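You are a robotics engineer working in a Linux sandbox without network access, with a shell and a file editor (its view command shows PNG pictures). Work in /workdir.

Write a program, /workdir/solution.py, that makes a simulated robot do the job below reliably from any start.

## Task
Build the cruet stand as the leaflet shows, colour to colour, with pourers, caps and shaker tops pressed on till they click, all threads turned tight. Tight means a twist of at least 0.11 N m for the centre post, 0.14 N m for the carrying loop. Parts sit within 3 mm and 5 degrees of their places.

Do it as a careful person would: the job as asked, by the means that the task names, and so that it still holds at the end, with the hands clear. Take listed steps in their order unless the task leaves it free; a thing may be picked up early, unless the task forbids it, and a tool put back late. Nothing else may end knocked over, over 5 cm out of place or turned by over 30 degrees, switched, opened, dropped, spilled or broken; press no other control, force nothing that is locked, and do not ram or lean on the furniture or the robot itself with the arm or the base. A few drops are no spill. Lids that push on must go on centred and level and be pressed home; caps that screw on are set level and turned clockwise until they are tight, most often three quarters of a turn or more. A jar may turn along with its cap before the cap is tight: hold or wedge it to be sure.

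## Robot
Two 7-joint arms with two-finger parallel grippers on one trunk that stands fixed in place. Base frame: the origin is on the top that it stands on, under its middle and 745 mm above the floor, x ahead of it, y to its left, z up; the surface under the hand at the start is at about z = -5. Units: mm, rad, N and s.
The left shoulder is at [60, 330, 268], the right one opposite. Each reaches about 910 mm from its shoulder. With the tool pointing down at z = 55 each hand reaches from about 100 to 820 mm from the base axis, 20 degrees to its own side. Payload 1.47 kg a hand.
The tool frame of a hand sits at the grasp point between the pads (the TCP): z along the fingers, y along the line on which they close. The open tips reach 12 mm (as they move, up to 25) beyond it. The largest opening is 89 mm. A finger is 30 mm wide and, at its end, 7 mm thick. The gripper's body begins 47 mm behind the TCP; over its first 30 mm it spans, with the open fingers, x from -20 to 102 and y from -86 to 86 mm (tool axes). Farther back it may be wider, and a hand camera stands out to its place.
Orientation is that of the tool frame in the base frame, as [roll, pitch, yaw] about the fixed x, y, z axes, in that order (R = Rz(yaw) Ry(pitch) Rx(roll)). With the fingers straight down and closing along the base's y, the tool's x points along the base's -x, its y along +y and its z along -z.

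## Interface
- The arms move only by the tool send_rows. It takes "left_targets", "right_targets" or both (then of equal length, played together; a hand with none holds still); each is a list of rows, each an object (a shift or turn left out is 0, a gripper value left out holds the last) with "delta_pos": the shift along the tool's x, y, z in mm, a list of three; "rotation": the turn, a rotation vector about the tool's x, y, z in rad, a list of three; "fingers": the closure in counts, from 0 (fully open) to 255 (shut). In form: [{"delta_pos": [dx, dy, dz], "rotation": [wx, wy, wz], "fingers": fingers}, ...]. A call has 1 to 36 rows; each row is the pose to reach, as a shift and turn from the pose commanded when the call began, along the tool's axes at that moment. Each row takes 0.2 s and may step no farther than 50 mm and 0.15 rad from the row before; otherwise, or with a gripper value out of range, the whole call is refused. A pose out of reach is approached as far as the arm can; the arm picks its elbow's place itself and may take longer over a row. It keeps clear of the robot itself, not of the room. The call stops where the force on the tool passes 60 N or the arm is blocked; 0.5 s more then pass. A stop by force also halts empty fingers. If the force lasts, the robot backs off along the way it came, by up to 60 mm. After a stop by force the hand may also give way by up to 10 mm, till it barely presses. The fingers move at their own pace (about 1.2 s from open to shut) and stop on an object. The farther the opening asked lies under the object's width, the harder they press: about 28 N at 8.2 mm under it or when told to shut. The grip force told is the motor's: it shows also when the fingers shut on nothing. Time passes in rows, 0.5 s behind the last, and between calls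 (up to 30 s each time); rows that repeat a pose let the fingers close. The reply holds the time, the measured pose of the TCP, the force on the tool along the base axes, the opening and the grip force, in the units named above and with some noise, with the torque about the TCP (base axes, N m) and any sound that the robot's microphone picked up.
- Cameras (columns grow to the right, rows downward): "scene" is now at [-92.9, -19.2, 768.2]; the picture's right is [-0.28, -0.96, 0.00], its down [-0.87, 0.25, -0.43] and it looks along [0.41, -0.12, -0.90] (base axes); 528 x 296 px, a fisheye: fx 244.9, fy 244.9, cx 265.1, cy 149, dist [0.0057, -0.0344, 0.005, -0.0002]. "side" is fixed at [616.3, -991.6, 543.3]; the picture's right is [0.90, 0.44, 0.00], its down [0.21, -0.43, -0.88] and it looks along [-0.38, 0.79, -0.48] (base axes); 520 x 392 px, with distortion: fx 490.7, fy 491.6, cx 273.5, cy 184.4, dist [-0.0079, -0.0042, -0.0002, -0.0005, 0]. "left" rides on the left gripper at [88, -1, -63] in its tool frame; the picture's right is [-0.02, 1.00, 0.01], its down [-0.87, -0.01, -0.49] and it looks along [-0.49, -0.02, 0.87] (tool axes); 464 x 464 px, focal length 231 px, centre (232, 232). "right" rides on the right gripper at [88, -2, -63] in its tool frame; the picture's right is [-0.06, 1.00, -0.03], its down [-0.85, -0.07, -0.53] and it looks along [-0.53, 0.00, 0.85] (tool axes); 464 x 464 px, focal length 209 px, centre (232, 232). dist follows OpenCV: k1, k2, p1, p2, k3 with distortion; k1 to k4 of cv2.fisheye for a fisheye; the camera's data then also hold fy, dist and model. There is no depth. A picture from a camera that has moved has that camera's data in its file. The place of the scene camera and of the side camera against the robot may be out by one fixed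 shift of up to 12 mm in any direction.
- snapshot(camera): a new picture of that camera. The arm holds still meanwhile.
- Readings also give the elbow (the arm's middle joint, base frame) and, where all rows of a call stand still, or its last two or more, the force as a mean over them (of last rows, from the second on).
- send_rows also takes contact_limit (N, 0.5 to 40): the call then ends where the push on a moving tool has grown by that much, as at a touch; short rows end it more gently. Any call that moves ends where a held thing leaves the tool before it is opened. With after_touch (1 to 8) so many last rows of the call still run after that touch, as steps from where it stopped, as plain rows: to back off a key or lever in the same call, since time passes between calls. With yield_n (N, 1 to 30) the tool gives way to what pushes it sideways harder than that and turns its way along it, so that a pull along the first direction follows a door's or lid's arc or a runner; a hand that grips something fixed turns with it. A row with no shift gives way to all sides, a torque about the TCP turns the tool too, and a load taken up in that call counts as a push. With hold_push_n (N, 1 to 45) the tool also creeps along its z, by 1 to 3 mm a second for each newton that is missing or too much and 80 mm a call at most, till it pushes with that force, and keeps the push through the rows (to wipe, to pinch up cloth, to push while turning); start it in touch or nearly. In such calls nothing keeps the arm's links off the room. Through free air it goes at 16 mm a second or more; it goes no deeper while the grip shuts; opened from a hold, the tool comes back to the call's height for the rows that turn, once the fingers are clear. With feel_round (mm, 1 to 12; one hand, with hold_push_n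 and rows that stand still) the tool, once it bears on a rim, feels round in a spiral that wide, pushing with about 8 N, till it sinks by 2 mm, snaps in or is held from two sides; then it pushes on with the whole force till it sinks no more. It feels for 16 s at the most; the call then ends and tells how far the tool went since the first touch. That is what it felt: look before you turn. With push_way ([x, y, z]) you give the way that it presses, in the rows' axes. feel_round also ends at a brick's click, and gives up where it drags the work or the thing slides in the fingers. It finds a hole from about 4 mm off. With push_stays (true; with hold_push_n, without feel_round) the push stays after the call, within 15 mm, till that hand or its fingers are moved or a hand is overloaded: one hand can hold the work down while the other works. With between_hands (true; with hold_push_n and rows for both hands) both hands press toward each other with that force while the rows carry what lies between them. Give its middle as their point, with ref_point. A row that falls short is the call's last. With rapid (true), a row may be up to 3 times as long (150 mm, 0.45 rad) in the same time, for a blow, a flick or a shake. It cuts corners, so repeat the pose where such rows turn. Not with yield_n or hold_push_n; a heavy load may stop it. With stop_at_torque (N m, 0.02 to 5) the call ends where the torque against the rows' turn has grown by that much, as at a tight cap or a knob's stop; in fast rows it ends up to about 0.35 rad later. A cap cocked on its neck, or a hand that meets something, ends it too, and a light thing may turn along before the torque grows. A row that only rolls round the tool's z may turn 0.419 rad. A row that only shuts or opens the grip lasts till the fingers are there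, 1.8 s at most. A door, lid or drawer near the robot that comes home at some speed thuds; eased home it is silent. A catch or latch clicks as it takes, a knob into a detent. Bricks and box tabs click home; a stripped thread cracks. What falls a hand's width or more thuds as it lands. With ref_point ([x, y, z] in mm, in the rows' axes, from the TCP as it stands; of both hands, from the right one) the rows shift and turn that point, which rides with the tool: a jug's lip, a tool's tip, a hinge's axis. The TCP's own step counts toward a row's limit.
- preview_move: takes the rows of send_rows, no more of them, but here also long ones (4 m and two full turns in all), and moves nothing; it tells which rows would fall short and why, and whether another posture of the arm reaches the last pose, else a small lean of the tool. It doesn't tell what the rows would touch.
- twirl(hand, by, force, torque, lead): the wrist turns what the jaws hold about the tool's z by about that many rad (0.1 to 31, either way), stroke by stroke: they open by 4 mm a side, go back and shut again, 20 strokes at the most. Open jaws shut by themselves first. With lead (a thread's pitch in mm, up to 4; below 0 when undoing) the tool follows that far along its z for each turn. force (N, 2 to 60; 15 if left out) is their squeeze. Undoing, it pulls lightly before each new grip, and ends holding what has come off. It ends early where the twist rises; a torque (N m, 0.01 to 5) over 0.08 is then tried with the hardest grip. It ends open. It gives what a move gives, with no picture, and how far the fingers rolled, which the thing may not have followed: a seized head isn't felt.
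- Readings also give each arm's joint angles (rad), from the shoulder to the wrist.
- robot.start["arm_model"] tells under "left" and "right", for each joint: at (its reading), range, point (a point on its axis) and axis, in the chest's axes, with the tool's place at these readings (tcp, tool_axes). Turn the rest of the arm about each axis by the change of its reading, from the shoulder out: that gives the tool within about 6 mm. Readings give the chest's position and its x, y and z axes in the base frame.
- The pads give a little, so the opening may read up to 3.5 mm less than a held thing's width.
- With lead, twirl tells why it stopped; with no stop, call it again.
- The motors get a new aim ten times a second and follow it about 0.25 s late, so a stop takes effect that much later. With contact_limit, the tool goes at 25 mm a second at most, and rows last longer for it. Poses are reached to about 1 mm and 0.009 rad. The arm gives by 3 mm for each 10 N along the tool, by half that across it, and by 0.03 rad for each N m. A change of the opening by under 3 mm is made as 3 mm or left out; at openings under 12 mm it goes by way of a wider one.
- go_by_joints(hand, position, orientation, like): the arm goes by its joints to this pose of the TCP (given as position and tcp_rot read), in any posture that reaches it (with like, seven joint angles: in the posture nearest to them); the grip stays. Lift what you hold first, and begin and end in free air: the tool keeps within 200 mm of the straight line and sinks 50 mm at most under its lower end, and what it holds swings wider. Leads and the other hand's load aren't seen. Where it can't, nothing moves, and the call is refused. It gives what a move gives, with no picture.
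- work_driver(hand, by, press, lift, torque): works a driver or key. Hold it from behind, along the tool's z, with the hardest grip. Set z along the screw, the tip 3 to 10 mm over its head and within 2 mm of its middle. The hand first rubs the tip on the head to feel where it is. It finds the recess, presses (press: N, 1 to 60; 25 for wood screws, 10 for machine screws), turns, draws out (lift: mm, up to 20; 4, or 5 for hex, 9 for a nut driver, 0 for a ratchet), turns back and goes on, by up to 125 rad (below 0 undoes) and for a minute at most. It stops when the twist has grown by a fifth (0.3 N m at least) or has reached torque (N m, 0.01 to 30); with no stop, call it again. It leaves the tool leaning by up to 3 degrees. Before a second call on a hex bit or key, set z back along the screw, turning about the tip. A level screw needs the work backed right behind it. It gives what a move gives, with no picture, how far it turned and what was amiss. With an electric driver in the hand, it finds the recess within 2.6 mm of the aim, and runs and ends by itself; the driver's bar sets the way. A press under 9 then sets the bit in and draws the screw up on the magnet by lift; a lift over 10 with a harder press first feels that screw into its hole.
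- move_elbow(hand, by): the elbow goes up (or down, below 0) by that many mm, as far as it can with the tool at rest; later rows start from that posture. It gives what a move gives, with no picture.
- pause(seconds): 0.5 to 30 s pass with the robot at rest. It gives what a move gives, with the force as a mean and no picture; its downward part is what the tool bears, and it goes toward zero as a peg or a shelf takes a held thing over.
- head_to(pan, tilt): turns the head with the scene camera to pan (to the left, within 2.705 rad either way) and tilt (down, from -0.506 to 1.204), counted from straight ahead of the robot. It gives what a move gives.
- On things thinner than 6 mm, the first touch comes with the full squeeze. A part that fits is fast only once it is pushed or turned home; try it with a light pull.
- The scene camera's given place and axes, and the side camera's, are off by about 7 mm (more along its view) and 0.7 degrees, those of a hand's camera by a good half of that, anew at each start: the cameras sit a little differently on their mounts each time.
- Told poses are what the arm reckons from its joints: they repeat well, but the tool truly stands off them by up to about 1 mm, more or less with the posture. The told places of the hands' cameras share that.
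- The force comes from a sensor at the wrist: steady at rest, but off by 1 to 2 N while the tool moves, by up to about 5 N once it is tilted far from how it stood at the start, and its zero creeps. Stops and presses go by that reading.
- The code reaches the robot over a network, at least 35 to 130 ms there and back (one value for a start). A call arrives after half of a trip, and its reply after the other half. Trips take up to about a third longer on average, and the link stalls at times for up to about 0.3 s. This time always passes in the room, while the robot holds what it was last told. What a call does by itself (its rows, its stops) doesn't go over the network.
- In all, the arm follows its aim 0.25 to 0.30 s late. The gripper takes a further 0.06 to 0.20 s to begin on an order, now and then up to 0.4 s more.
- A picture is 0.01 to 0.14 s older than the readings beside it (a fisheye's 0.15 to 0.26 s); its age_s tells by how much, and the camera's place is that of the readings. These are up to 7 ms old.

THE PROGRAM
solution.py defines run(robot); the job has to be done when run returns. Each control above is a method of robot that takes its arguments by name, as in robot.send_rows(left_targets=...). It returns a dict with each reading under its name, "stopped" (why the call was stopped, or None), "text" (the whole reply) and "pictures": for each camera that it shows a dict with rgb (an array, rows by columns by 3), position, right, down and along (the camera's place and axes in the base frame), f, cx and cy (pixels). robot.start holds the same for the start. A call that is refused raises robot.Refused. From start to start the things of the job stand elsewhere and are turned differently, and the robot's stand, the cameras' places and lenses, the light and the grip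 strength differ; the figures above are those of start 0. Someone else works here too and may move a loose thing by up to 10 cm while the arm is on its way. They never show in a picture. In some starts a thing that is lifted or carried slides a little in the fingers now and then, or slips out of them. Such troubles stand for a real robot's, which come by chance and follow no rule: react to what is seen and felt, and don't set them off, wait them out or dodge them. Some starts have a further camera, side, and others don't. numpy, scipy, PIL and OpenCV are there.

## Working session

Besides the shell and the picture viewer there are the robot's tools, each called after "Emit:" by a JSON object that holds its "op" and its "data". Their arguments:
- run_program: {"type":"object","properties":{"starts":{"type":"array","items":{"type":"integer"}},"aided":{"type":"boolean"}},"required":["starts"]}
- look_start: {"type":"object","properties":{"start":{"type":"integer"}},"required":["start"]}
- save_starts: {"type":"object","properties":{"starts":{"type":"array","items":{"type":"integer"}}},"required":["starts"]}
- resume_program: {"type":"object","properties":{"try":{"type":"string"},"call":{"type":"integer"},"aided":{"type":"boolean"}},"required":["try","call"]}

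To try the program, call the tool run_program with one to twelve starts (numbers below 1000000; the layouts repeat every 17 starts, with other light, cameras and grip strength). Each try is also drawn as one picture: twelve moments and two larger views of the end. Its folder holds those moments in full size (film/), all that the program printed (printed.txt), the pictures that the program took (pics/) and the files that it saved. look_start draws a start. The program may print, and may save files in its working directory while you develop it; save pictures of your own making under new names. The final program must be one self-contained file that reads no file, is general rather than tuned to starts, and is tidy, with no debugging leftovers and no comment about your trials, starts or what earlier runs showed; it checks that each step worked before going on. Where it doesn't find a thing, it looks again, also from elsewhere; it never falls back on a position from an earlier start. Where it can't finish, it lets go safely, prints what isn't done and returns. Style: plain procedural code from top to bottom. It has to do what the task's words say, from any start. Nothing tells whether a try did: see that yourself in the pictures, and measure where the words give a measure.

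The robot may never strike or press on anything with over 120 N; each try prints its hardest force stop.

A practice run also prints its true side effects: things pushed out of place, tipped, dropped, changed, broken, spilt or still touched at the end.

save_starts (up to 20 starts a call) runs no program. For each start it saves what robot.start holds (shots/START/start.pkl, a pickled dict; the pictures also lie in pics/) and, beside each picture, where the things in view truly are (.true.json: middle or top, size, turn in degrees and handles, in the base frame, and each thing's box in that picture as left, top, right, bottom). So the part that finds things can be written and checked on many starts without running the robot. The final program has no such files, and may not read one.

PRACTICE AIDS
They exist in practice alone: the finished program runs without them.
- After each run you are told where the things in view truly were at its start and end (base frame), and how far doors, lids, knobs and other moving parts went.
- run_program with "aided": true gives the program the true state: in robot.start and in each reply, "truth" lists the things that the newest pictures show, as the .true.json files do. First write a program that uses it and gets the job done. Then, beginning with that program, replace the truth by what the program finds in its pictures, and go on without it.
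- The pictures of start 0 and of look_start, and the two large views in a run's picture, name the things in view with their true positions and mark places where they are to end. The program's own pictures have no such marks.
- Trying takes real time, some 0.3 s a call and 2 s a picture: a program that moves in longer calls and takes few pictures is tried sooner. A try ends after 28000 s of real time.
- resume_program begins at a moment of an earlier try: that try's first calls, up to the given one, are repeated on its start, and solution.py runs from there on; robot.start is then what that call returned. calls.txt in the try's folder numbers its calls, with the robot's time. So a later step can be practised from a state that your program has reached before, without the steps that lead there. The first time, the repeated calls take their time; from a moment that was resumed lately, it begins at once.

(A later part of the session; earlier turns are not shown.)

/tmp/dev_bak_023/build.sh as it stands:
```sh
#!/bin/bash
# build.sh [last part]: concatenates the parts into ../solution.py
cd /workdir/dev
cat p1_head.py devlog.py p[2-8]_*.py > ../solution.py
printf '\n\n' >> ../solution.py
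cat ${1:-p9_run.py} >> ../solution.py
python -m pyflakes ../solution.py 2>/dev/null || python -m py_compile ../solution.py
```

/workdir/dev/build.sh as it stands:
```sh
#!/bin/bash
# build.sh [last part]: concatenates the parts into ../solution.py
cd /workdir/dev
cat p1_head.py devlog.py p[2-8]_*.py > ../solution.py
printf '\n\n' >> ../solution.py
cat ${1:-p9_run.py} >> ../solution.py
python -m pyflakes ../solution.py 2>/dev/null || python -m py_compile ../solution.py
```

```bash
cd /workdir/dev && cat p8_job.py p9_run.py; cat ls1; cat ed.py
```

```text
# ---------------------------------------------------------------- the stand

# For each kind: the height of its seat over the wells' rims; and, over that seat, the height to which it is
# carried, the one at which it meets a rim if it is off centre, and the most at which it rests once it is in.
SEATS = dict(post=(-4.6, 30, 12, 8), plate=(30.2, 124, 108, 9), sleeve=(41.2, 114, 97, 9), loop=(128.5, 26, 10, 7.8),
             cruet=(-4.6, 115, 38, 2.5), shaker=(-4.6, 115, 38, 2.5), pourer=(87.4, 28, 14, 9), cap=(107.4, 34, 19, 14), top=(66.5, 45, 7, 5.5))


def carrier_of(name):
    """The bottle on which a small part belongs."""
    return colour_of(name) + (' shaker' if kind_of(name) == 'top' else ' cruet')


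def seat_of(name):
    kind, (p, R) = kind_of(name), W['base']
    height = p[2] + SEATS[kind][0]
    if kind in SMALL:
        bottle = W['parts'][carrier_of(name)]
        p = bottle['p'] + KINDS[kind_of(carrier_of(name))]['height'] * bottle['R'][:, 2]
    elif kind in BOTTLES:
        p = p + R @ WELLS[colour_of(name)]
    return np.r_[p[:2], height]


def refit(name, p, R, views, reach, twist=0.0):
    """Finds an upright thing again near a pose, at the same height: (merit, p, R)."""
    kind = kind_of(name)
    axes = [turn(UP, yaw) @ R for yaw in np.arange(-twist, twist + 0.01, 0.04)]
    _, p, R = best_poses(name, grid(p + KINDS[kind]['middle'] * R[:, 2], reach, reach, 1.5).reshape(-1, 3), axes, views, 1)[0]
    p, R, _ = fit(KINDS[kind]['shape'], p, R, views, [3, 3, 0.3, 1e-4, 1e-4, 0.1], 0.1 if name == 'base' else 1.0)
    return merit(name, p, R, views), p, R


def move_stand(before, after):
    """Lets the base and all that it bears follow one of its parts from one pose to another."""
    R = after[1] @ before[1].T
    shift = after[0] - R @ before[0]
    W['base'] = (R @ W['base'][0] + shift, R @ W['base'][1])
    for name in W['mounted']:
        W['parts'][name] = dict(p=R @ W['parts'][name]['p'] + shift, R=R @ W['parts'][name]['R'])


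def find_stand(views):
    """Corrects the stand's pose, and the plate's turn on it."""
    views = without(views, [b for name in W['mounted'] if name != 'plate' for b in part_blocks(name)])
    laden = any(kind_of(name) in BOTTLES for name in W['mounted'])
    if not laden:
        score, p, R = refit('base', *W['base'], views, 9, 0.4)
        if score < 0.4:
            _, rough_p, rough_R = find_base(views)
            score, p, R = max((score, p, R), refit('base', np.r_[rough_p[:2], p[2]], rough_R, views, 9, 0.2), key=lambda f: f[0])
        log('base', score, p - W['base'][0], np.degrees(bearing(R[:, 0])))  # DEV
        if score > 0.25:
            move_stand(W['base'], (np.r_[p[:2], W['base'][0][2]], R))
    if 'plate' in W['mounted']:
        plate = W['parts']['plate']
        score, p, R = refit('plate', plate['p'], plate['R'], views, 6, 0.12 if laden else 0.52)
        if score < 0.3:
            score, p, R = max((score, p, R), refit('plate', plate['p'], plate['R'], views, 24, 0.4), key=lambda f: f[0])
        log('plate', score, p - W['base'][0], np.degrees(bearing(R[:, 0])))  # DEV
        if score > 0.25:
            if laden:
                move_stand((plate['p'], plate['R']), (np.r_[p[:2], plate['p'][2]], R))
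            W['parts']['plate'] = dict(p=p, R=R)


def look_at_stand(hand, name):
    """Two views of a part's seat, by which the stand's pose is corrected."""
    kind = kind_of(name)
    target = np.r_[seat_of(name)[:2], W['base'][0][2] + min(SEATS[kind][0] + KINDS[kind]['middle'], 90)]
    in_line = [other for other in W['mounted'] if np.linalg.norm((seat_of(other) - target)[:2]) < 10]
    views = look_round(hand, target, 170 if kind in SMALL else 200, 2, in_line)
    find_stand(views)
    return views


def inspect(hand, name):
    """Tells whether a mounted part sits in its place. One that doesn't, at a second look either, no longer counts as mounted."""
    kind = kind_of(name)
    for eye in (hand, other_hand(hand)):
        views = look_at_stand(eye, name)
        _, p, R = refit(name, seat_of(name), turn(UP, bearing(W['parts'][name]['R'][:, 0])), views, 3, 1.6 * (name == 'loop'))
        p, R, _ = fit(KINDS[kind]['shape'], p, R, views, [3, 3, 3, 0.004, 0.004, 0.2])
        score, off = outline_merit(kind, p, R, views), p - seat_of(name)
        log('INSPECT', name, score, off, np.degrees(np.arccos(R[2, 2])), [v['n'] for v in views])  # DEV
        if score > 0.22 and np.hypot(*off[:2]) < 4 and abs(off[2]) < (7 if name in TWISTS else 3.6):
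            W['parts'][name] = dict(p=p, R=R)
            return True
    W['mounted'].remove(name)
    W['done'] = [other for other in W['done'] if other != name]
    return False


# ---------------------------------------------------------------- setting, pressing and turning

# Where a part is tried in turn, in steps from its seat along the pads and across them.
POKES = [(0, 0), (-1, 0), (1, 0), (0, 1), (0, -1), (-2, 0), (2, 0), (-1, -1), (1, 1), (-1, 1), (1, -1), (-3, 0), (3, 0)]


def ring_offset(name):
    """How far the plate's ring stands off the well of a bottle."""
    plate, seat = W['parts']['plate'], seat_of(name)
    return min(((plate['p'] + plate['R'] @ at - seat) * [1, 1, 0] for at in WELLS.values()), key=np.linalg.norm)


def set_in(hand, p, R):
    """Lowers the held part onto its seat; where it meets a rim, it tries again a little to the side."""
    name = W['held'][hand]['name']
    _, rise, entry, rest = SEATS[kind_of(name)]
    at, axes = tool_for(hand, p, R)
    across = unit(axes[:, 1] * [1, 1, 0])
    lead_in, pokes = (ring_offset(name), POKES[:5] + POKES[:1]) if kind_of(name) in BOTTLES else (np.zeros(3), POKES)
    for k, (x, y) in enumerate(pokes):
        aim = at + 2.2 * (x * np.cross(across, UP) + y * across)
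        slide(hand, np.r_[(aim + lead_in)[:2], W['aim'][hand][0][2]], axes)
        if np.linalg.norm(lead_in) > 1 and feel_to(hand, aim + lead_in + 22 * UP, axes, 4, 4.0) < 2:
            feel_to(hand, aim + 12 * UP, axes, 4, 3.0)
        height = feel_to(hand, aim - 6 * UP, axes, 4, 3.0) - 6
        log('poke', x, y, height, lead_in)  # DEV
        # A bottle that rests a little high wherever it is tried has slid in the fingers.
        if not holds(hand) or -5 < height < (9 if k and not (x or y) else rest):
            return holds(hand)
        if not -5 < height < entry + 10:
            break
        slide(hand, np.r_[W['aim'][hand][0][:2], at[2] + max(height, entry) + 5], axes, step=12)
    slide(hand, np.r_[W['aim'][hand][0][:2], at[2] + max(height + 5, rise)], axes, step=12)
    return False


def reach_for(hands, name, at, R, cost, width):
    """Brings an empty hand to 35 mm before the best of some tool poses at a part. Gives the hand and that pose."""
    p = np.stack([at - 35 * R[:, :, 2], at], 1)
    cost = cost + gap_cost(*path_gaps(p, R, width, obstacles([name])))
    cost[path_gaps(p, R, width, part_blocks(name))[1] < 3] = np.inf
    for hand in hands:
        q, total = reach_cost(hand, p, R, cost, 48, joints(hand))
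        for k in np.argsort(total)[:min(3, np.isfinite(total).sum())]:
            set_opening(hand, width)
            if park(other_hand(hand)) and travel(hand, q[k]):
                return hand, at[k], R[k]
    return None, None, None


# For each small part: the height at which the finger tips press it, and their opening as they come down.
PRESSES = dict(pourer=(20, 13), cap=(23, 0), top=(13, 0))


def push_home(hand, most, lowest):
    """Pushes down, harder and harder and giving way to the side, till a click is heard or the tool gets too low."""
    idle = force(hand)
    for _ in range(24):
        push = force(hand) - idle
        if W['clicked'] or push[2] > most or tool_pose(hand)[0][2] < lowest:
            break
        if slide(hand, W['aim'][hand][0] + np.clip(0.25 * push, -1.5, 1.5) * [1, 1, 0] - 2 * UP, step=4)['stopped']:
            break


def press_on(hand, name):
    """Presses a part home. Where the grip can't give enough force, the finger tips press on its middle."""
    if hand in W['held']:
        push_home(hand, 46, (tool_pose(hand)[0] + seat_of(name) - held_pose(hand)[0])[2] - 2.5)
        let_go(hand)
    if W['clicked']:
        return True
    height, width = PRESSES[kind_of(name)]
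    tilts = np.repeat([0, -0.12, -0.25], 24)
    R = np.array([tool_axes(k * np.pi / 12, tilt) for k, tilt in enumerate(tilts)])
    at = seat_of(name) + height * UP - tip_reach(width) * R[:, :, 2] - 10 * (tilts < 0)[:, None] * R[:, :, 0]
    hand, at, R = reach_for((hand, other_hand(hand)), name, at, R, -12 * tilts, width)
    if not hand:
        return False
    if 0.5 < feel_to(hand, at - 5 * UP, R, 4, 3.0) < 20:
        log('press touch', tool_pose(hand)[0] - at)  # DEV
        set_opening(hand, 0)
        push_home(hand, 50, at[2] - 5)
    set_opening(hand, 1.7 * width)
    slide(hand, W['aim'][hand][0] + 55 * UP, R, step=15)
    return W['clicked']


# For each thread: the twist to which it is turned (N m), well over the one that counts as tight.
TWISTS = dict(post=0.19, loop=0.22)


def twist(hand, angle, step, push, **options):
    """Turns the tool clockwise about the upright, pushing down so that the base doesn't turn along. True if the torque stopped it."""
    down, count = -W['aim'][hand][1][2], int(np.ceil(angle / step))
    rows = [dict(rotation=(down * angle * (k + 1) / count).tolist()) for k in range(count)]
    reply = W['robot'].send_rows(**{hand + '_targets': rows}, hold_push_n=push, push_way=down.tolist(), **options)
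    return 'torque' in (take_reply(hand, reply, None)['stopped'] or '')


def run_down(hand, name, width):
    """Spins a thread down from above, with a new grip after each half turn, till it binds."""
    for _ in range(dict(post=11, loop=18)[name]):
        set_opening(hand, width)
        p, R = tool_pose(hand)
        yaw = bearing(R[:, 0]) + np.linspace(0, np.pi * (joints(hand)[6] > 0.4), 3)
        poses = [(np.r_[W['parts'][name]['p'][:2], p[2]], tool_axes(angle)) for angle in yaw]
        take_reply(hand, W['robot'].send_rows(**{hand + '_targets': rows_along(hand, poses, 10, 0.3)}, rapid=True), poses[-1])
        set_opening(hand, 0)
        if opening(hand) < 2:
            break
        if twist(hand, min(2.75 - joints(hand)[6], np.pi), 0.16, 6, stop_at_torque=0.06):
            return True
    return False


def tighten(hand, name, ahead):
    """Grips a part whose axis lies ahead of the TCP, and turns it on in small steps till it is tight."""
    def felt():
        return W['reply'][hand + '_wrist_torque'][2] - ahead / 1000 * np.cross(tool_pose(hand)[1][:, 2], force(hand))[2]

    twists = [felt()]
    set_opening(hand, 0)
    for k in range(14 if opening(hand) > 2 else 0):
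        twist(hand, 0.05, 0.025, 12 + k, ref_point=[0, 0, ahead])
        twists.append(felt())
        log('twist', twists[-1] - twists[0])  # DEV
        if np.mean(twists[-2:]) - twists[0] > TWISTS[name]:
            return True
    return False


def screw_on(hand, name):
    """Screws the post or the loop down and tight. The post is too thin above to take the last twist, so that is given low down."""
    width, height = dict(post=(30, 108), loop=(52, 49))[name]
    part = W['parts'][name]
    if name == 'post' and hand in W['held'] and tool_pose(hand)[1][2, 2] < -0.999:
        del W['held'][hand]
    else:
        if hand in W['held']:
            let_go(hand)
            W['parts'][name] = part
        yaws = bearing(part['R'][:, 1]) + np.arange(0, 6.28, KINDS[name].get('period', np.pi / 4))
        R = np.array([tool_axes(yaw) for yaw in yaws])
        hand, at, R = reach_for((hand, other_hand(hand)), name, np.tile(part['p'] + height * UP, (len(R), 1)), R, 0 * yaws, width)
        if not hand:
            return False
        if feel_to(hand, at, R, 5) > 4:
            draw_off(hand, width, 70)
            return False
    tight = run_down(hand, name, width)
    set_opening(hand, width)
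    tight = tight and (name == 'post' or tighten(hand, name, 0))
    draw_off(hand, width, 70)
    if tight and name == 'post':
        R = np.array([tool_axes(k * np.pi / 12, tilt) for tilt in (-0.62, -0.7) for k in range(24)])
        hand, at, R = reach_for((hand, other_hand(hand)), name, seat_of(name) + 22 * UP - 16 * R[:, :, 2], R, np.zeros(48), 32)
        if not hand:
            return False
        tight = feel_to(hand, at, R, 5) < 4 and tighten(hand, name, 16)
        draw_off(hand, 32, 40)
    return tight
# ---------------------------------------------------------------- the job

def seat_goals(name):
    return upright_goals(seat_of(name), np.pi / 3 if name == 'plate' else np.pi / 12, W['base'][1])


def pick(name):
    """Measures a part and takes it; gives the hand. One that lies awkwardly is only moved to a free spot."""
    goals, rise = seat_goals(name), SEATS[kind_of(name)][1]
    hand = name in W['parts'] and 'lost' not in W['parts'][name] and nearer_hand(middle_of(name))
    hand = hand and plan_grip(name, (hand, other_hand(hand)), goals, rise)['hand']
    if not (hand and measure(hand, name)):
        if not find_again(name):
            return None
        hand = nearer_hand(middle_of(name))
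    plan = plan_grip(name, (hand, other_hand(hand)), goals, rise)
    spare = spare_goals(name, goals, rise) if plan['cost'] > 10 else []
    if spare:
        skews = (0, 0.4, -0.4, np.pi / 2, -np.pi / 2) if kind_of(name) in ('pourer', 'cap') else (0,)
        detour = plan_grip(name, (hand, other_hand(hand)), spare, 30, skews)
        if detour['cost'] + 4 < plan['cost']:
            if take(name, detour):
                put_down(detour['hand'], spare)
            return None
    return plan['hand'] if np.isfinite(plan['cost']) and take(name, plan) else None


def place(hand, name):
    """Sets the held part on its seat and keeps hold of it. If it doesn't go there, it is laid aside."""
    goals, rise = seat_goals(name), SEATS[kind_of(name)][1]
    goal = bring(hand, goals, rise)
    if goal:
        check_grip(hand)
    if goal and set_in(hand, *goal):
        p, R = held_pose(hand)
        W['parts'][name] = dict(p=np.r_[seat_of(name)[:2], p[2]], R=R)
        W['mounted'].append(name)
        return True
    put_down(hand, spare_goals(name, goals, rise) if holds(hand) else [])
    if goal:
        look_at_stand(hand, name)
    return False


def mount(name):
    """One try at a part: sets it in its place unless it is there, fastens it, and looks at the outcome."""
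    kind, hand = kind_of(name), nearer_hand(W['base'][0])
    W['clicked'] = False
    if name not in W['mounted']:
        hand = pick(name)
        if not (hand and place(hand, name)):
            return
    fast = True
    if name in TWISTS:
        fast = screw_on(hand, name)
    elif kind in SMALL:
        fast = press_on(hand, name)
    elif hand in W['held']:
        let_go(hand)
    if inspect(hand, name) and fast:
        W['done'].append(name)


def needed_for(name):
    """The parts that have to be done before a part can go on."""
    if kind_of(name) == 'cap':
        return [colour_of(name) + ' pourer']
    return [carrier_of(name)] if kind_of(name) in SMALL else PARTS[:min(PARTS.index(name), 4)]


def run(robot):
    begin(robot)
    if survey():
        for name in PARTS:
            for _ in range(8):
                if name not in W['done'] and all(other in W['done'] for other in needed_for(name)):
                    log('==', name, _)  # DEV
                    mount(name)
    for hand in HANDS:
        park(hand)
    undone = [name for name in PARTS if name not in W['done']]
    print('Not done: ' + ', '.join(undone) if undone else 'The cruet stand is built.')
#!/usr/bin/env python
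# ls1 DIR: one line per attempt
import sys,re,glob
for d in sys.argv[1:]:
    d=glob.glob('/workdir/runs/'+d)[0]; print('#',d.split('/')[-1]); out=''
    for l in open(d+'/log.txt'):
        t=l[1:l.index(' ')].split('.')[0] if l.startswith('[') else ''; b=l[l.find(']')+2:].strip(); b=re.sub(r'\s+',' ',b).replace('[ ','[')
        if b.startswith('=='): print(out); out=t+' '+b[3:]+':'
        elif b.startswith('measured'): out+=' M'+re.search(r' 0\.0 (\S+)',b)[1]
        elif b.startswith('grip'): g=re.search(r'\((.*?)\)',b); last=g and g[1].replace("'",'').replace(', ',',').replace('left','L').replace('right','R')
        elif b.startswith('still'): out+=' <%s> S'%last+b.split()[-1]
        elif b.startswith('in hand'): out+=' H'+'/'.join(b.split()[-2:])
        elif b.startswith('poke'): out+=' p%.0f'%float(b.split()[3])
        elif b.startswith('twist'): out+=' t'+b.split()[1][1:]
        elif b.startswith('INSPECT'): out+=' I'+re.search(r' (-?\d\.\d+ \[.*?\])',b)[1]
        elif b.startswith('again'): out+=' A'
        elif b.startswith('no route'): out+=' NOROUTE'
        elif b.startswith('refused'): out+=' REFUSED'
        elif b.startswith('press touch'): out+=' PRESS'
        elif b.startswith('NOTE'): out+=' {'+b[5:]+'}'
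        elif b.startswith('. '):
            if 'heard' in b: out+=' *'+re.search(r'heard: (\w+)',b)[1]
            if 'out of reach' in b: out+=' REACH'
            m=re.search(r'stopped[^:]*: (.{0,28})',b)
            if m and 'the force on the tool chang' not in m[1]: out+=' STOP('+m[1]+')'
    print(out)
def sub(f, pairs):
    s=open(f).read()
    for a,b in pairs:
        if isinstance(a,tuple):
            i=s.index(a[0]); j=s.index(a[1],i) if a[1] else len(s); s=s[:i]+b+s[j:]
        else:
            assert s.count(a)==1,(f,a,s.count(a)); s=s.replace(a,b)
    open(f,'w').write(s)
```

```bash
cd /workdir/dev && ./build.sh; df -h /workdir | tail -1; du -sh /workdir/runs
```

```text
/dev/vda        252G  2.8G   79G   4% /
1.2G	/workdir/runs
```

Emit:
{"op": "run_program", "data": {"starts": [41,42,44,45,46,47], "aided": true}}

```text
start 41: the program ran to its end; ended at 1672 s after 1080 calls; force stops 0; side effects: none; picture: runs/025_start41/film.png
truly, at the start (base frame, mm): ring plate middle [459.0, 323.0, 16.0], turned 24.0 degrees; wooden sleeve middle [354.0, -163.0, 46.0], turned 74.0 degrees; soy cruet middle [421.0, -167.0, 53.0], turned 15.0 degrees; vinegar cruet middle [442.0, 460.0, 53.0], turned 101.0 degrees; chilli cruet middle [500.0, -262.0, 53.0], turned -66.0 degrees; sesame cruet middle [332.0, 348.0, 53.0], turned -50.0 degrees; pepper shaker middle [349.0, -357.0, 41.0], turned 137.0 degrees; spice shaker middle [388.0, -232.0, 41.0], turned 63.0 degrees; centre post middle [353.0, 189.0, 73.0], turned -173.0 degrees; carrying loop middle [460.0, 118.0, 11.0], turned -79.0 degrees; black pourer middle [189.0, -326.0, 14.0], turned -131.0 degrees; black spout cap middle [253.0, 406.0, 11.0], turned -98.0 degrees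; blue pourer middle [87.0, 223.0, 6.0], turned 74.0 degrees; blue spout cap middle [101.0, -215.0, 3.0], turned -90.0 degrees; red pourer middle [210.0, -392.0, 14.0], turned -150.0 degrees; red spout cap middle [211.0, 386.0, 11.0], turned 112.0 degrees
truly, at the end (base frame, mm): ring plate middle [292.0, 20.0, 54.0], turned -57.0 degrees; wooden sleeve middle [292.0, 21.0, 104.0], turned 75.0 degrees; soy cruet middle [421.0, -167.0, 53.0], turned 15.0 degrees; vinegar cruet middle [441.0, 460.0, 53.0], turned 101.0 degrees; chilli cruet middle [500.0, -262.0, 53.0], turned -66.0 degrees; sesame cruet middle [332.0, 347.0, 53.0], turned -51.0 degrees; pepper shaker middle [348.0, -357.0, 41.0], turned 137.0 degrees; spice shaker middle [388.0, -231.0, 41.0], turned 63.0 degrees; centre post middle [292.0, 21.0, 85.0], turned 152.0 degrees; carrying loop middle [292.0, 21.0, 179.0], turned -110.0 degrees; black pourer middle [191.0, -327.0, 14.0], turned -27.0 degrees; black spout cap middle [255.0, 406.0, 11.0], turned 14.0 degrees; blue pourer middle [87.0, 223.0, 6.0], turned 74.0 degrees; blue spout cap middle [101.0, -215.0, 3.0], turned -90.0 degrees; red pourer middle [212.0, -393.0, 14.0], turned -45.0 degrees; red spout cap middle [214.0, 386.0, 11.0], turned 0.0 degrees
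Not done: loop, black cruet, blue cruet, red cruet, yellow cruet, green shaker, orange shaker, black pourer, blue pourer, red pourer, yellow pourer, black cap, blue cap, red cap, yellow cap, green top, orange top

start 42: the program ran to its end; ended at 1495 s after 912 calls; force stops 0; side effects: none; picture: runs/025_start42/film.png
truly, at the start (base frame, mm): ring plate middle [448.0, 137.0, 21.0], turned -117.0 degrees; wooden sleeve middle [443.0, -79.0, 53.0], turned -69.0 degrees; soy cruet middle [363.0, -499.0, 59.0], turned -80.0 degrees; vinegar cruet middle [332.0, -568.0, 59.0], turned 10.0 degrees; chilli cruet middle [281.0, 105.0, 59.0], turned 94.0 degrees; sesame cruet middle [419.0, -623.0, 59.0], turned -41.0 degrees; pepper shaker middle [332.0, 222.0, 47.0], turned 150.0 degrees; spice shaker middle [399.0, -367.0, 47.0], turned -73.0 degrees; centre post middle [315.0, -62.0, 79.0], turned -119.0 degrees; carrying loop middle [304.0, -382.0, 17.0], turned 139.0 degrees; black pourer middle [159.0, -18.0, 20.0], turned 43.0 degrees; black spout cap middle [121.0, 206.0, 17.0], turned -18.0 degrees; blue pourer middle [248.0, -610.0, 20.0], turned 95.0 degrees; blue spout cap middle [182.0, -414.0, 17.0], turned 162.0 degrees; red pourer middle [233.0, -550.0, 20.0], turned -40.0 degrees; red spout cap middle [77.0, 72.0, 9.0], turned 13.0 degrees
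truly, at the end (base frame, mm): ring plate middle [274.0, -181.0, 60.0], turned -36.0 degrees; wooden sleeve middle [274.0, -182.0, 111.0], turned -85.0 degrees; soy cruet middle [281.0, -123.0, 71.0], turned -26.0 degrees; vinegar cruet middle [329.0, -159.0, 71.0], turned 110.0 degrees; chilli cruet middle [323.0, -217.0, 71.0], turned 74.0 degrees; sesame cruet middle [266.0, -240.0, 71.0], turned 120.0 degrees; pepper shaker middle [219.0, -205.0, 59.0], turned -17.0 degrees; spice shaker middle [225.0, -146.0, 59.0], turned 146.0 degrees; centre post middle [274.0, -182.0, 92.0], turned 145.0 degrees; carrying loop middle [274.0, -182.0, 184.0], turned -150.0 degrees; black pourer middle [281.0, -123.0, 131.0], turned 64.0 degrees; black spout cap middle [281.0, -123.0, 144.0], turned 3.0 degrees; blue pourer middle [329.0, -159.0, 131.0], turned 81.0 degrees; blue spout cap middle [329.0, -159.0, 144.0], turned 106.0 degrees; red pourer middle [323.0, -217.0, 131.0], turned -40.0 degrees; red spout cap middle [323.0, -217.0, 144.0], turned 1.0 degrees
The cruet stand is built.

start 44: the program ran to its end; ended at 1698 s after 1082 calls; force stops 0; side effects: none; picture: runs/025_start44/film.png
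truly, at the start (base frame, mm): ring plate middle [449.0, 74.0, 17.0], turned 111.0 degrees; wooden sleeve middle [508.0, -188.0, 48.0], turned -56.0 degrees; soy cruet middle [380.0, -565.0, 54.0], turned -11.0 degrees; vinegar cruet middle [564.0, -590.0, 54.0], turned 141.0 degrees; chilli cruet middle [321.0, 174.0, 54.0], turned -93.0 degrees; sesame cruet middle [686.0, -429.0, 15.0], turned -81.0 degrees; pepper shaker middle [461.0, -378.0, 42.0], turned 100.0 degrees; spice shaker middle [439.0, 239.0, 42.0], turned 138.0 degrees; centre post middle [384.0, -31.0, 74.0], turned 97.0 degrees; carrying loop middle [348.0, -375.0, 12.0], turned 39.0 degrees; black pourer middle [216.0, 5.0, 15.0], turned 156.0 degrees; black spout cap middle [208.0, 124.0, 12.0], turned -179.0 degrees; blue pourer middle [241.0, -453.0, 15.0], turned 81.0 degrees; blue spout cap middle [260.0, 93.0, 12.0], turned 129.0 degrees; red pourer middle [242.0, -605.0, 15.0], turned -35.0 degrees; red spout cap middle [312.0, -561.0, 12.0], turned 162.0 degrees
truly, at the end (base frame, mm): ring plate middle [342.0, -190.0, 55.0], turned 35.0 degrees; wooden sleeve middle [343.0, -191.0, 106.0], turned -14.0 degrees; soy cruet middle [338.0, -130.0, 66.0], turned 152.0 degrees; vinegar cruet middle [393.0, -156.0, 66.0], turned 144.0 degrees; chilli cruet middle [397.0, -217.0, 66.0], turned 61.0 degrees; sesame cruet middle [686.0, -429.0, 15.0], turned -81.0 degrees; pepper shaker middle [293.0, -224.0, 54.0], turned -31.0 degrees; spice shaker middle [289.0, -164.0, 54.0], turned -82.0 degrees; centre post middle [343.0, -191.0, 87.0], turned 56.0 degrees; carrying loop middle [343.0, -191.0, 179.0], turned -8.0 degrees; black pourer middle [338.0, -130.0, 126.0], turned 40.0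 degrees; black spout cap middle [338.0, -130.0, 139.0], turned -130.0 degrees; blue pourer middle [393.0, -156.0, 126.0], turned 68.0 degrees; blue spout cap middle [393.0, -156.0, 139.0], turned 2.0 degrees; red pourer middle [397.0, -217.0, 126.0], turned -60.0 degrees; red spout cap middle [397.0, -217.0, 139.0], turned -82.0 degrees
Not done: yellow cruet, yellow pourer, yellow cap

start 45: the program crashed; ended at 149 s after 76 calls; force stops 0; side effects: cruets post is still touched; picture: runs/025_start45/film.png
truly, at the start (base frame, mm): ring plate middle [494.0, 268.0, 16.0], turned 124.0 degrees; wooden sleeve middle [489.0, -122.0, 47.0], turned 66.0 degrees; soy cruet middle [492.0, -366.0, 53.0], turned -55.0 degrees; vinegar cruet middle [537.0, -285.0, 53.0], turned -60.0 degrees; chilli cruet middle [406.0, 473.0, 53.0], turned 114.0 degrees; sesame cruet middle [302.0, -161.0, 53.0], turned -19.0 degrees; pepper shaker middle [417.0, -308.0, 41.0], turned 140.0 degrees; spice shaker middle [464.0, 433.0, 41.0], turned 103.0 degrees; centre post middle [400.0, 181.0, 74.0], turned -122.0 degrees; carrying loop middle [444.0, -185.0, 11.0], turned -171.0 degrees; black pourer middle [219.0, -173.0, 15.0], turned -104.0 degrees; black spout cap middle [229.0, 453.0, 6.0], turned 166.0 degrees; blue pourer middle [189.0, 195.0, 7.0], turned -112.0 degrees; blue spout cap middle [184.0, -341.0, 12.0], turned 124.0 degrees; red pourer middle [369.0, 370.0, 15.0], turned -161.0 degrees; red spout cap middle [203.0, 367.0, 3.0], turned -106.0 degrees
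truly, at the end (base frame, mm): ring plate middle [494.0, 268.0, 16.0], turned 124.0 degrees; wooden sleeve middle [489.0, -122.0, 47.0], turned 66.0 degrees; soy cruet middle [492.0, -366.0, 53.0], turned -55.0 degrees; vinegar cruet middle [537.0, -285.0, 53.0], turned -60.0 degrees; chilli cruet middle [406.0, 473.0, 53.0], turned 114.0 degrees; sesame cruet middle [302.0, -161.0, 53.0], turned -19.0 degrees; pepper shaker middle [417.0, -308.0, 41.0], turned 140.0 degrees; spice shaker middle [464.0, 433.0, 41.0], turned 103.0 degrees; centre post middle [339.0, 34.0, 89.0], turned -158.0 degrees; carrying loop middle [444.0, -185.0, 11.0], turned -171.0 degrees; black pourer middle [219.0, -173.0, 15.0], turned -104.0 degrees; black spout cap middle [229.0, 453.0, 6.0], turned 166.0 degrees; blue pourer middle [189.0, 195.0, 7.0], turned -112.0 degrees; blue spout cap middle [184.0, -341.0, 12.0], turned 124.0 degrees; red pourer middle [369.0, 370.0, 15.0], turned -161.0 degrees; red spout cap middle [203.0, 367.0, 3.0], turned -106.0 degrees
Traceback (most recent call last):
  File "solution.py", line 1744, in run
    mount(name)
    ~~~~~^^^^^^
  File "solution.py", line 1721, in mount
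    fast = screw_on(hand, name)
  File "solution.py", line 1653, in screw_on
    tight = run_down(hand, name, width)
  File "solution.py", line 1614, in run_down
    if twist(hand, min(2.75 - joints(hand)[6], np.pi), 0.16, 6, stop_at_torque=0.06):
       ~~~~~^^^^^^^^^^^^^^^^^^^^^^^^^^^^^^^^^^^^^^^^^^^^^^^^^^^^^^^^^^^^^^^^^^^^^^^^
  File "solution.py", line 1599, in twist
    reply = W['robot'].send_rows(**{hand + '_targets': rows}, hold_push_n=push, push_way=down.tolist(), **options)
Refused: the rows must be a list of 1 to 36 entries

start 46: the program ran to its end; ended at 1596 s after 1011 calls; force stops 0; side effects: none; picture: runs/025_start46/film.png
truly, at the start (base frame, mm): ring plate middle [457.0, 140.0, 14.0], turned -156.0 degrees; wooden sleeve middle [480.0, -91.0, 45.0], turned -35.0 degrees; soy cruet middle [361.0, 392.0, 12.0], turned 6.0 degrees; vinegar cruet middle [655.0, -431.0, 12.0], turned 94.0 degrees; chilli cruet middle [435.0, 251.0, 51.0], turned -126.0 degrees; sesame cruet middle [488.0, -565.0, 51.0], turned -158.0 degrees; pepper shaker middle [538.0, -323.0, 39.0], turned -154.0 degrees; spice shaker middle [491.0, -470.0, 39.0], turned -3.0 degrees; centre post middle [371.0, 30.0, 72.0], turned 153.0 degrees; carrying loop middle [508.0, -251.0, 9.0], turned 16.0 degrees; black pourer middle [116.0, -515.0, 5.0], turned -64.0 degrees; black spout cap middle [117.0, 169.0, 2.0], turned -76.0 degrees; blue pourer middle [119.0, 23.0, 5.0], turned -73.0 degrees; blue spout cap middle [332.0, -448.0, 10.0], turned -11.0 degrees; red pourer middle [167.0, -581.0, 5.0], turned 166.0 degrees; red spout cap middle [211.0, 189.0, 10.0], turned -50.0 degrees
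truly, at the end (base frame, mm): ring plate middle [336.0, -137.0, 52.0], turned -153.0 degrees; wooden sleeve middle [336.0, -137.0, 103.0], turned 5.0 degrees; soy cruet middle [340.0, -78.0, 63.0], turned 143.0 degrees; vinegar cruet middle [391.0, -111.0, 63.0], turned -58.0 degrees; chilli cruet middle [388.0, -169.0, 63.0], turned 125.0 degrees; sesame cruet middle [333.0, -196.0, 63.0], turned 55.0 degrees; pepper shaker middle [284.0, -164.0, 51.0], turned -100.0 degrees; spice shaker middle [287.0, -105.0, 51.0], turned 95.0 degrees; centre post middle [337.0, -137.0, 84.0], turned 149.0 degrees; carrying loop middle [337.0, -137.0, 176.0], turned -168.0 degrees; black pourer middle [340.0, -78.0, 123.0], turned 60.0 degrees; black spout cap middle [340.0, -78.0, 136.0], turned 42.0 degrees; blue pourer middle [391.0, -111.0, 123.0], turned -9.0 degrees; blue spout cap middle [391.0, -111.0, 136.0], turned -50.0 degrees; red pourer middle [388.0, -169.0, 123.0], turned -37.0 degrees; red spout cap middle [388.0, -169.0, 136.0], turned -7.0 degrees
The cruet stand is built.

start 47: the program ran to its end; ended at 769 s after 513 calls; force stops 0; side effects: none; picture: runs/025_start47/film.png
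truly, at the start (base frame, mm): ring plate middle [442.0, 616.0, 12.0], turned -41.0 degrees; wooden sleeve middle [524.0, 105.0, 44.0], turned -11.0 degrees; soy cruet middle [304.0, 564.0, 50.0], turned -2.0 degrees; vinegar cruet middle [442.0, 101.0, 50.0], turned 89.0 degrees; chilli cruet middle [455.0, 43.0, 50.0], turned -142.0 degrees; sesame cruet middle [507.0, -149.0, 50.0], turned 136.0 degrees; pepper shaker middle [335.0, 44.0, 38.0], turned 61.0 degrees; spice shaker middle [281.0, 708.0, 38.0], turned -162.0 degrees; centre post middle [340.0, 449.0, 71.0], turned 104.0 degrees; carrying loop middle [498.0, 379.0, 8.0], turned 72.0 degrees; black pourer middle [256.0, -165.0, 12.0], turned -158.0 degrees; black spout cap middle [99.0, 565.0, 1.0], turned -172.0 degrees; blue pourer middle [173.0, 453.0, 12.0], turned 93.0 degrees; blue spout cap middle [166.0, -85.0, 1.0], turned -53.0 degrees; red pourer middle [230.0, 27.0, 12.0], turned 136.0 degrees; red spout cap middle [33.0, 567.0, 1.0], turned -86.0 degrees
truly, at the end (base frame, mm): ring plate middle [442.0, 616.0, 12.0], turned -41.0 degrees; wooden sleeve middle [524.0, 105.0, 44.0], turned -11.0 degrees; soy cruet middle [304.0, 564.0, 50.0], turned -2.0 degrees; vinegar cruet middle [442.0, 101.0, 50.0], turned 89.0 degrees; chilli cruet middle [454.0, 43.0, 50.0], turned -142.0 degrees; sesame cruet middle [507.0, -149.0, 50.0], turned 136.0 degrees; pepper shaker middle [335.0, 44.0, 38.0], turned 61.0 degrees; spice shaker middle [281.0, 708.0, 38.0], turned -162.0 degrees; centre post middle [297.0, 285.0, 83.0], turned 178.0 degrees; carrying loop middle [498.0, 379.0, 8.0], turned 72.0 degrees; black pourer middle [255.0, -163.0, 12.0], turned 118.0 degrees; black spout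 cap middle [99.0, 565.0, 1.0], turned -172.0 degrees; blue pourer middle [176.0, 453.0, 12.0], turned 3.0 degrees; blue spout cap middle [166.0, -85.0, 1.0], turned -53.0 degrees; red pourer middle [231.0, 29.0, 12.0], turned 51.0 degrees; red spout cap middle [33.0, 567.0, 1.0], turned -86.0 degrees
Not done: post, plate, sleeve, loop, black cruet, blue cruet, red cruet, yellow cruet, green shaker, orange shaker, black pourer, blue pourer, red pourer, yellow pourer, black cap, blue cap, red cap, yellow cap, green top, orange top
```

```bash
cd /workdir/dev; ./ls1 025_start41 025_start45 025_start47 025_start44 | cut -c1-420
```

```text
# 025_start41

107 post 0: M0.47 <L,0,0,0.0,0.3,0.5> S0.58 H-2.0/0.45 p3 REACH REACH REACH REACH REACH REACH REACH REACH REACH REACH I0.45 [0.28 0.14 2.87]
210 post 1: STOP(the torque grew by the amoun) t0.0 t.01 t0.0 t0.0 t0.0 t0.03 t0.0 t0.01 t0.01 t.0 t0.0 t.03 t.03 t0.0 I0.48 [0.24 0.24 2.23]
266 post 2: STOP(the torque grew by the amoun) t.03 t.02 t.03 t.02 t.01 t.03 t.04 t.04 t.05 t.03 t.05 t.06 t.09 t.06 I0.46 [0.43 0.3 1.5 ]
320 post 3: REACH REACH REACH REACH REACH REACH REACH REACH REACH REACH REACH I0.49 [-0.59 -0.39 1.12]
396 post 4: REACH REACH REACH REACH REACH REACH REACH REACH REACH REACH REACH I0.46 [0.26 0.25 0.52]
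474 post 5: STOP(the torque grew by the amoun) t.07 t.09 t.1 t.11 t.11 t.3 I0.46 [-0.3 0.33 -0.71]
511 plate 0: M0.72 <L,0,0,0.0,0.6,3.0> S0.64 H-1.5/0.53 p-1 I0.61 [0.2 -0.08 -0.6 ]
547 sleeve 0: M0.81 <R,0,0,0.0,0.3,1.8> S0.84 H0.5/0.7 p0 I0.71 [0.71 0.93 0.11]
584 loop 0: M0.46 <L,-68,0,2.5,4.4,6.5> S0.49 H-0.5/0.43 p6 REACH REACH REACH REACH REACH REACH REACH REACH REACH REACH REACH REACH REACH REACH REACH REACH REACH REACH I0.51 [-0.04 -0.1 4.16]
746 loop 1: REACH REACH REACH REACH REACH REACH REACH REACH REACH REACH REACH REACH REACH REACH REACH REACH REACH I0.52 [-0.24 -0.18 3.7 ]
875 loop 2: REACH REACH REACH REACH REACH REACH REACH REACH REACH REACH REACH REACH REACH REACH REACH REACH REACH I0.49 [0.04 -0.26 3. ]
1010 loop 3: REACH REACH REACH REACH REACH REACH REACH REACH REACH REACH REACH REACH REACH REACH REACH REACH REACH I0.5 [0.47 -0.18 2.62]
1142 loop 4: REACH REACH REACH REACH REACH REACH REACH REACH REACH REACH REACH REACH REACH REACH REACH REACH REACH I0.46 [0.55 0.08 2.71]
1275 loop 5: REACH REACH REACH REACH REACH REACH REACH REACH REACH REACH REACH REACH REACH REACH REACH REACH REACH I0.46 [-0.19 -0.25 1.16]
1407 loop 6: REACH REACH REACH REACH REACH REACH REACH REACH REACH REACH REACH REACH REACH REACH REACH REACH REACH I0.47 [0.15 0.27 1.73]
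1537 loop 7: REACH REACH REACH REACH REACH REACH REACH REACH REACH REACH REACH REACH REACH REACH REACH REACH REACH I0.47 [0.22 0.09 0.59]
# 025_start45

110 post 0: M0.54 <L,0,0,0.0,0.6,0.8> S0.51 H-1.5/0.57 p3 REACH
# 025_start47

114 post 0: M0.52 <L,0,0,0.0,0.4,2.3> S0.46 H-2.0/0.57 p3 REACH REACH REACH REACH REACH REACH REACH REACH REACH REACH REACH I0.49 [-0.27 -0.32 2.54]
211 post 1: REACH REACH REACH REACH REACH REACH REACH REACH REACH REACH REACH REACH REACH REACH REACH REACH REACH I0.49 [0.14 0.24 2.69]
287 post 2: REACH REACH REACH REACH REACH REACH REACH REACH REACH REACH REACH REACH I0.52 [0.09 0.62 2.33]
366 post 3: REACH REACH REACH REACH REACH REACH REACH REACH REACH REACH REACH I0.54 [0.04 0.48 2.02]
445 post 4: REACH REACH REACH REACH REACH REACH REACH REACH REACH REACH REACH I0.53 [0.12 0.7 1.73]
526 post 5: REACH REACH REACH REACH REACH REACH REACH REACH REACH REACH REACH REACH I0.53 [-0.03 0.51 1.29]
610 post 6: REACH REACH REACH REACH REACH REACH REACH REACH REACH REACH REACH I0.55 [0.21 1. 0.51]
688 post 7: REACH REACH REACH REACH REACH REACH REACH REACH REACH REACH REACH I0.55 [0.2 0.88 0.05]
# 025_start44

108 post 0: M0.49 <R,0,0,0.0,0.8,1.1> S0.41 H-2.5/0.57 p4 STOP(the torque grew by the amoun) t.08 t.09 t.13 t.14 t.18 t.18 t.19 t.27 I0.46 [0.11 -0.11 0.37]
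247 plate 0: M0.67 <L,0,0,0.0,0.7,3.3> S0.66 H1.0/0.54 p-1 I0.7 [0.5 -0.36 -0.25]
287 sleeve 0: M0.8 <R,0,0,0.0,0.4,1.9> S0.69 H0.5/0.75 p1 I0.71 [0.75 0.51 0.74]
327 loop 0: M0.52 <R,-68,0,1.6,4.3,5.8> S0.33 H-1.5/0.37 p7 I0.11 [1.83 0.58 1.48] I0.13 [-5.33 -1.78 0.11]
389 loop 1: M0.17 A M0.46 <R,-60,0,2.0,6.2,8.1> S0.44 H0.5/0.47 p6 STOP(the torque grew by the amoun) t.09 t.11 t.16 t.2 t.24 I0.39 [0.38 0.27 1.02]
631 black cruet 0: M0.53 <R,-20,0,0.0,0.7,1.3> S0.47 H1.0/0.46 p1 I0.46 [-0.54 0.54 1.56]
675 blue cruet 0: M0.54 <R,-20,0,0.0,0.5,0.8> S0.51 H1.0/0.56 p1 I0.52 [-0.47 0.46 1.56]
716 red cruet 0: M0.52 <R,-20,0,0.0,0.6,1.3> S0.48 H1.5/0.44 p1 I0.47 [0.23 0.49 1.3 ]
755 yellow cruet 0: M0.71
765 yellow cruet 1: M0.67
771 yellow cruet 2: M0.7
777 yellow cruet 3: M0.7
785 yellow cruet 4: M0.69
793 yellow cruet 5: M0.7
802 yellow cruet 6: M0.71
810 yellow cruet 7: M0.71
818 green shaker 0: M0.57 <R,-45,0,1.0,1.7,4.6> S0.5 H-1.0/0.44 p-0 I0.53 [0.21 -0.22 -0.55]
858 orange shaker 0: M0.59 <L,-20,0,0.0,0.1,3.3> S0.5 H-1.0/0.56 p-1 I0.56 [-0.3 -0.54 -1.11]
901 black pourer 0: M0.65 <L,-45,0,1.5,3.1,4.7> S0.52 H0.5/0.46 p0 *snap I0.59 [0.03 -0.21 -0.55]
947 blue pourer 0: M0.5 <R,-45,0,0.0,2.9,3.8> S0.49 H-0.5/0.49 *snap p-0 I0.6 [-1.7 -0.66 -0.84]
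986 red pourer 0: M0.52 <R,90,0,4.0,5.2,6.6> S0.49 H-0.5/0.46 p8 *snap I0.64 [-0.32 0.45 -0.25]
1028 black cap 0: M0.69 REFUSED
1047 black cap 1: M0.69 <R,75,0,3.5,6.1,9.8> S0.62 H2.0/0.47 p3 PRESS *thud I0.34 [3.3 1.34 -1.01]
1122 black cap 2: PRESS I0.16 [3.22 -3.44 -1.49] I0.17 [-0.41 -0.41 0.55]
1152 black cap 3: M0.1 A M0.53
1193 black cap 4: M0.49 <R,-35,1.6,8.3,13.7,14.8> S0.57
1231 black cap 5: M0.68 <R,-45,0,0.6,1.8,3.1> S0.74 H-0.5/0.8 p18 p17 p21 p3 I0.22 [3.72 -6.17 -4.49] I0.2 [-1.35 -3.98 1.89]
1314 black cap 6: M0.22 A M0.56 <R,-35,1.6,8.6,16.5,17.6> S0.49
1383 black cap 7: M0.64 <R,-45,0,0.6,1.8,3.1> S0.77 H0.0/0.79 p1 *snap I0.52 [3.28 2.88 -0.46] I0.59 [-1.32 -0.07 -0.8 ]
1442 blue cap 0: M0.66 <R,-60,0,1.5,4.7,6.8> S0.69 H-0.5/0.6 p3 PRESS *snap I0.69 [0.14 0.84 -0.47]
1519 red cap 0: M0.6 <R,-60,0,1.5,5.2,7.3> S0.62 H0.0/0.74 p4 PRESS *snap I0.63 [0.04 0.17 -0.47]
1592 green top 0: M0.6 <R,-20,0,1.8,2.3,5.9> S0.5 REFUSED REFUSED H-0.5/0.59 p1 *snap I0.63 [0.7 0.08 -0.05]
1651 orange top 0: M0.68 <R,-20,0,1.8,2.1,5.6> S0.43 H0.0/0.49 p1 *snap I0.7 [-0.14 0.79 0.29]
```

```bash
cd /workdir/dev && ./ls1 025_start42 025_start46 | cut -c1-300; grep -n -A14 "poke" ../runs/025_start45/log.txt | cut -c1-420
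```

```text
# 025_start42

108 post 0: M0.55 <R,0,0,0.0,0.4,1.8> S0.55 H2.0/0.55 p4 I0.44 [0.02 -0.16 1.05]
283 post 1: STOP(the torque grew by the amoun) t.05 t.08 t.06 t.12 t.13 t.34 I0.45 [-0.28 0.05 0.14]
336 plate 0: M0.62 <L,0,0,0.0,1.3,4.0> S0.5 H1.5/0.42 p-0 I0.59 [0.04 0.83 -1.77]
382 sleeve 0: M0.8 <R,0,0,0.0,0.4,2.2> S0.7 H0.5/0.67 p1 I0.59 [0.7 -0.42 -0.16]
420 loop 0: M0.5 <R,-68,0,3.7,5.0,6.2> S0.39 H-3.5/0.38 p4 STOP(the torque grew by the amoun) t.01 t.03 t.02 t.02 t.01 t.02 t.02 t.02 t.01 t.01 t.02 t.01 t.01 t.0 I0.42 [0.28 0.43 1.58]
605 loop 1: STOP(the torque grew by the amoun) t.09 t.11 t.11 t.11 t.13 t.15 t.21 t.25 I0.38 [-0.12 -0.11 0.59]
664 black cruet 0: M0.52 <R,-20,0,0.0,0.1,0.5> S0.57 H0.5/0.56 p1 I0.52 [1.07 -0.61 0.03]
699 blue cruet 0: M0.57 <R,-20,0,0.0,0.2,0.7> S0.53 H0.5/0.48 p1 I0.5 [0.05 -1.02 0.69]
737 red cruet 0: M0.55 <R,-20,0,0.0,0.3,0.6> S0.5 H1.5/0.56 p1 I0.49 [0.29 -0.32 -0.44]
775 yellow cruet 0: M0.52 <R,-20,0,0.0,0.3,5.2> S0.51 REFUSED H0.5/0.52 p1 I0.49 [-0.44 -0.22 -1.73]
826 green shaker 0: M0.51 <L,-30,0,0.3,0.5,5.2> S0.44 NOROUTE NOROUTE
857 green shaker 1: M0.55 <L,-30,0,0.3,0.5,5.0> S0.53 NOROUTE H-1.0/0.47 p-1 I0.49 [0.38 -0.08 -1.76]
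898 orange shaker 0: M0.6 <R,-30,0,0.3,0.5,2.9> S0.53 H-0.5/0.48 p-1 I0.56 [-0. -0.12 -1.45]
939 black pourer 0: M0.53 <L,90,0,4.0,5.3,7.0> S0.52 H0.5/0.45 p-0 *snap I0.63 [-1.05 0.58 -1.52]
987 blue pourer 0: M0.53 <R,-45,0,0.0,2.1,3.1> S0.45 H-0.5/0.53 p1 *snap I0.58 [0.53 0.43 -0.45]
1032 red pourer 0: M0.52 <R,90,0,4.0,7.3,8.9> S0.52 H1.5/0.49 p1 *snap I0.66 [-0.95 -0.28 -1.6 ]
1072 yellow pourer 0: M0.59 <L,0,0,0.1,0.8,1.7> S0.54 H0.0/0.6 p1 *snap I0.6 [0.42 0.08 -1.27]
1116 black cap 0: M0.66 <L,-35,-1.6,3.4,7.9,8.7> S0.63
1148 black cap 1: M0.62 <L,-45,0,0.6,2.2,3.8> S0.67 H2.0/0.69 p1 *snap I0.63 [-1.63 0. -0.52]
1198 blue cap 0: M0.7 <R,-35,1.6,0.9,7.4,9.0> S0.74
1236 blue cap 1: M0.69 <L,-45,0,0.6,2.1,4.1> S0.77 H-1.0/0.66 p0 *snap I0.64 [0.68 1.08 0.1 ]
1291 red cap 0: M0.81 <R,-45,0,0.2,1.6,2.6> S0.78 H-0.5/0.74 p1 PRESS *snap I0.62 [0.17 1.23 -0.29]
1369 yellow cap 0: M0.75 <R,-45,0,0.6,2.0,3.2> S0.78 H-0.5/0.79 p1 *snap I0.62 [0.58 0.45 -0.05]
1414 green top 0: M0.68 <L,-20,0,1.8,2.2,5.8> S0.5 H-0.5/0.62 p1 *snap I0.62 [0.5 -0.24 -0.51]
1458 orange top 0: M0.72 <R,-20,0,1.8,2.1,4.4> S0.5 H0.0/0.56 *snap p1 I0.78 [0.07 0.39 0.48]
# 025_start46

103 post 0: M0.51 <L,0,0,0.0,0.9,1.2> S0.57 H-1.5/0.56 p3 REACH REACH REACH REACH REACH REACH REACH REACH REACH REACH I0.58 [0.85 0.27 2.22]
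206 post 1: STOP(the torque grew by the amoun) t.07 t.05 t.09 t.08 t.1 t.01 t.08 t.09 t.05 t.1 t.15 t.14 t.16 t.16 I0.49 [-0.05 0.16 -0.17]
305 post 2: STOP(the torque grew by the amoun) t.23 t.19 I0.46 [0.19 0.03 -0.08]
338 plate 0: M0.64 <L,0,0,0.0,1.4,4.1> S0.48 H1.0/0.42 p-1 I0.63 [-0.84 -0.5 -1.24]
382 sleeve 0: M0.8 <R,0,0,0.0,0.4,2.0> S0.77 H0.0/0.7 p-0 I0.73 [0.75 0.61 0.55]
422 loop 0: M0.5
427 loop 1: M0.5
431 loop 2: M0.51
434 loop 3: M0.52
438 loop 4: M0.52 <R,-76,0,5.5,6.6,8.3> S0.49 H0.0/0.47 p9 p10 p8 STOP(the torque grew by the amoun) t.09 t.11 t.13 t.17 t.21 t.24 I0.4 [0.1 1.17 0.49]
666 black cruet 0: M0.58 <L,75,0,4.0,4.3,6.0> S0.54 H1.0/0.4 p-1 I0.49 [-0.5 -0.91 0.66]
708 blue cruet 0: M0.14 A M0.58 <R,75,0,4.0,4.8,6.2> S0.57 H1.5/0.44 p1 I0.54 [0.4 -0.84 0.19]
773 red cruet 0: M0.58 <L,-20,0,0.0,0.1,2.3> S0.49 H1.0/0.54 p0 I0.49 [0.36 -0.41 0.59]
812 yellow cruet 0: M0.54 <R,-20,0,0.0,0.4,1.7> S0.56 H1.5/0.43 p1 I0.52 [1.44 -0.64 1.39]
854 green shaker 0: M0.57 <R,-30,0,0.3,0.6,4.4> S0.59 H-1.0/0.56 p-1 I0.54 [-0.32 -0.27 -0.77]
894 orange shaker 0: M0.58 <R,-20,0,0.0,0.7,3.4> S0.48 H-0.5/0.47 p-1 I0.53 [-0.45 0.35 -1.33]
936 black pourer 0: M0.55 <R,-45,1.6,0.0,6.8,8.1> S0.53
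972 black pourer 1: M0.55 <L,-45,0,0.0,2.4,4.0> S0.5 H0.0/0.42 p1 *snap I0.52 [0.34 0.31 -0.92]
1016 blue pourer 0: M0.62 <L,-45,-1.6,0.0,5.4,6.2> S0.56
1044 blue pourer 1: M0.61 <L,-45,0,0.0,2.2,3.8> S0.58 H-0.5/0.35 p0 *snap I0.63 [-0.94 0.93 -1.52]
1086 red pourer 0: M0.55 <R,-45,0,0.0,1.6,2.5> S0.63 H0.5/0.47 p2 PRESS *snap I0.59 [0.26 0.25 -0.64]
1156 yellow pourer 0: M0.56 <R,75,0,2.6,4.3,6.3> S0.42 H0.0/0.58 p1 *snap I0.73 [-1.37 0.66 -0.78]
1198 black cap 0: REFUSED REFUSED M0.67 <L,60,0,2.8,3.3,5.6> S0.75 H2.5/0.66 p3 *snap I0.6 [0.45 -0.05 -0.61]
1258 blue cap 0: M0.77 <R,-45,0,0.5,4.1,5.2> S0.77 H0.0/0.74 p2 *snap I0.66 [-0.8 0.54 0.55]
1309 red cap 0: M0.65 <R,-45,0,0.6,2.2,3.5> S0.72 H0.5/0.54 p2 *snap I0.64 [0.44 0.37 -0.52]
1354 yellow cap 0: M0.75 <R,-45,-0.4,1.7,6.5,10.0> S0.78
1409 yellow cap 1: M0.62 <R,-45,0,0.6,2.7,3.7> S0.83 H0.5/0.74 p2 *snap I0.65 [-0.78 0.38 -0.43]
1459 green top 0: M0.7 <R,-20,0,1.8,2.1,5.7> S0.53 H-0.5/0.72 p1 PRESS *snap I0.63 [1.03 0.52 0.93]
1522 orange top 0: M0.73 <L,-20,0,1.8,2.0,4.0> S0.59 H-1.0/0.6 p1 PRESS *snap I0.8 [0.78 -2.53 0.22]
106:[142.0 196] poke 0 0 3.0 [0. 0. 0.]
107-[143.3 197]    . left [338.2  34.2 128.4] e [-0.9  0.3 -0.2] F [-0.2 -0.3  0.5] T [ 0.04 -0.03  0.  ] w 30.1 0.1
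108-[147.5 200]    . left [339.   34.5 127.9] e [ 0.25  0.31 -0.5 ] F [-0.5 -0.5  0.3] T [ 0.07 -0.06 -0.01] w 30.1 0.1 left hand out of reach, approached as far as the arm can: row 13 (row 13: the arm would meet the robot's body; short by 0.0 mm and 0.14 rad)
109-[148.9 201]    . left [337.7  34.2 127.8] e [-1.05  0.01 -0.6 ] F [-0.7 -1.7  0.1] T [ 0.04 -0.08  0.  ] w 12.0 28.1
```

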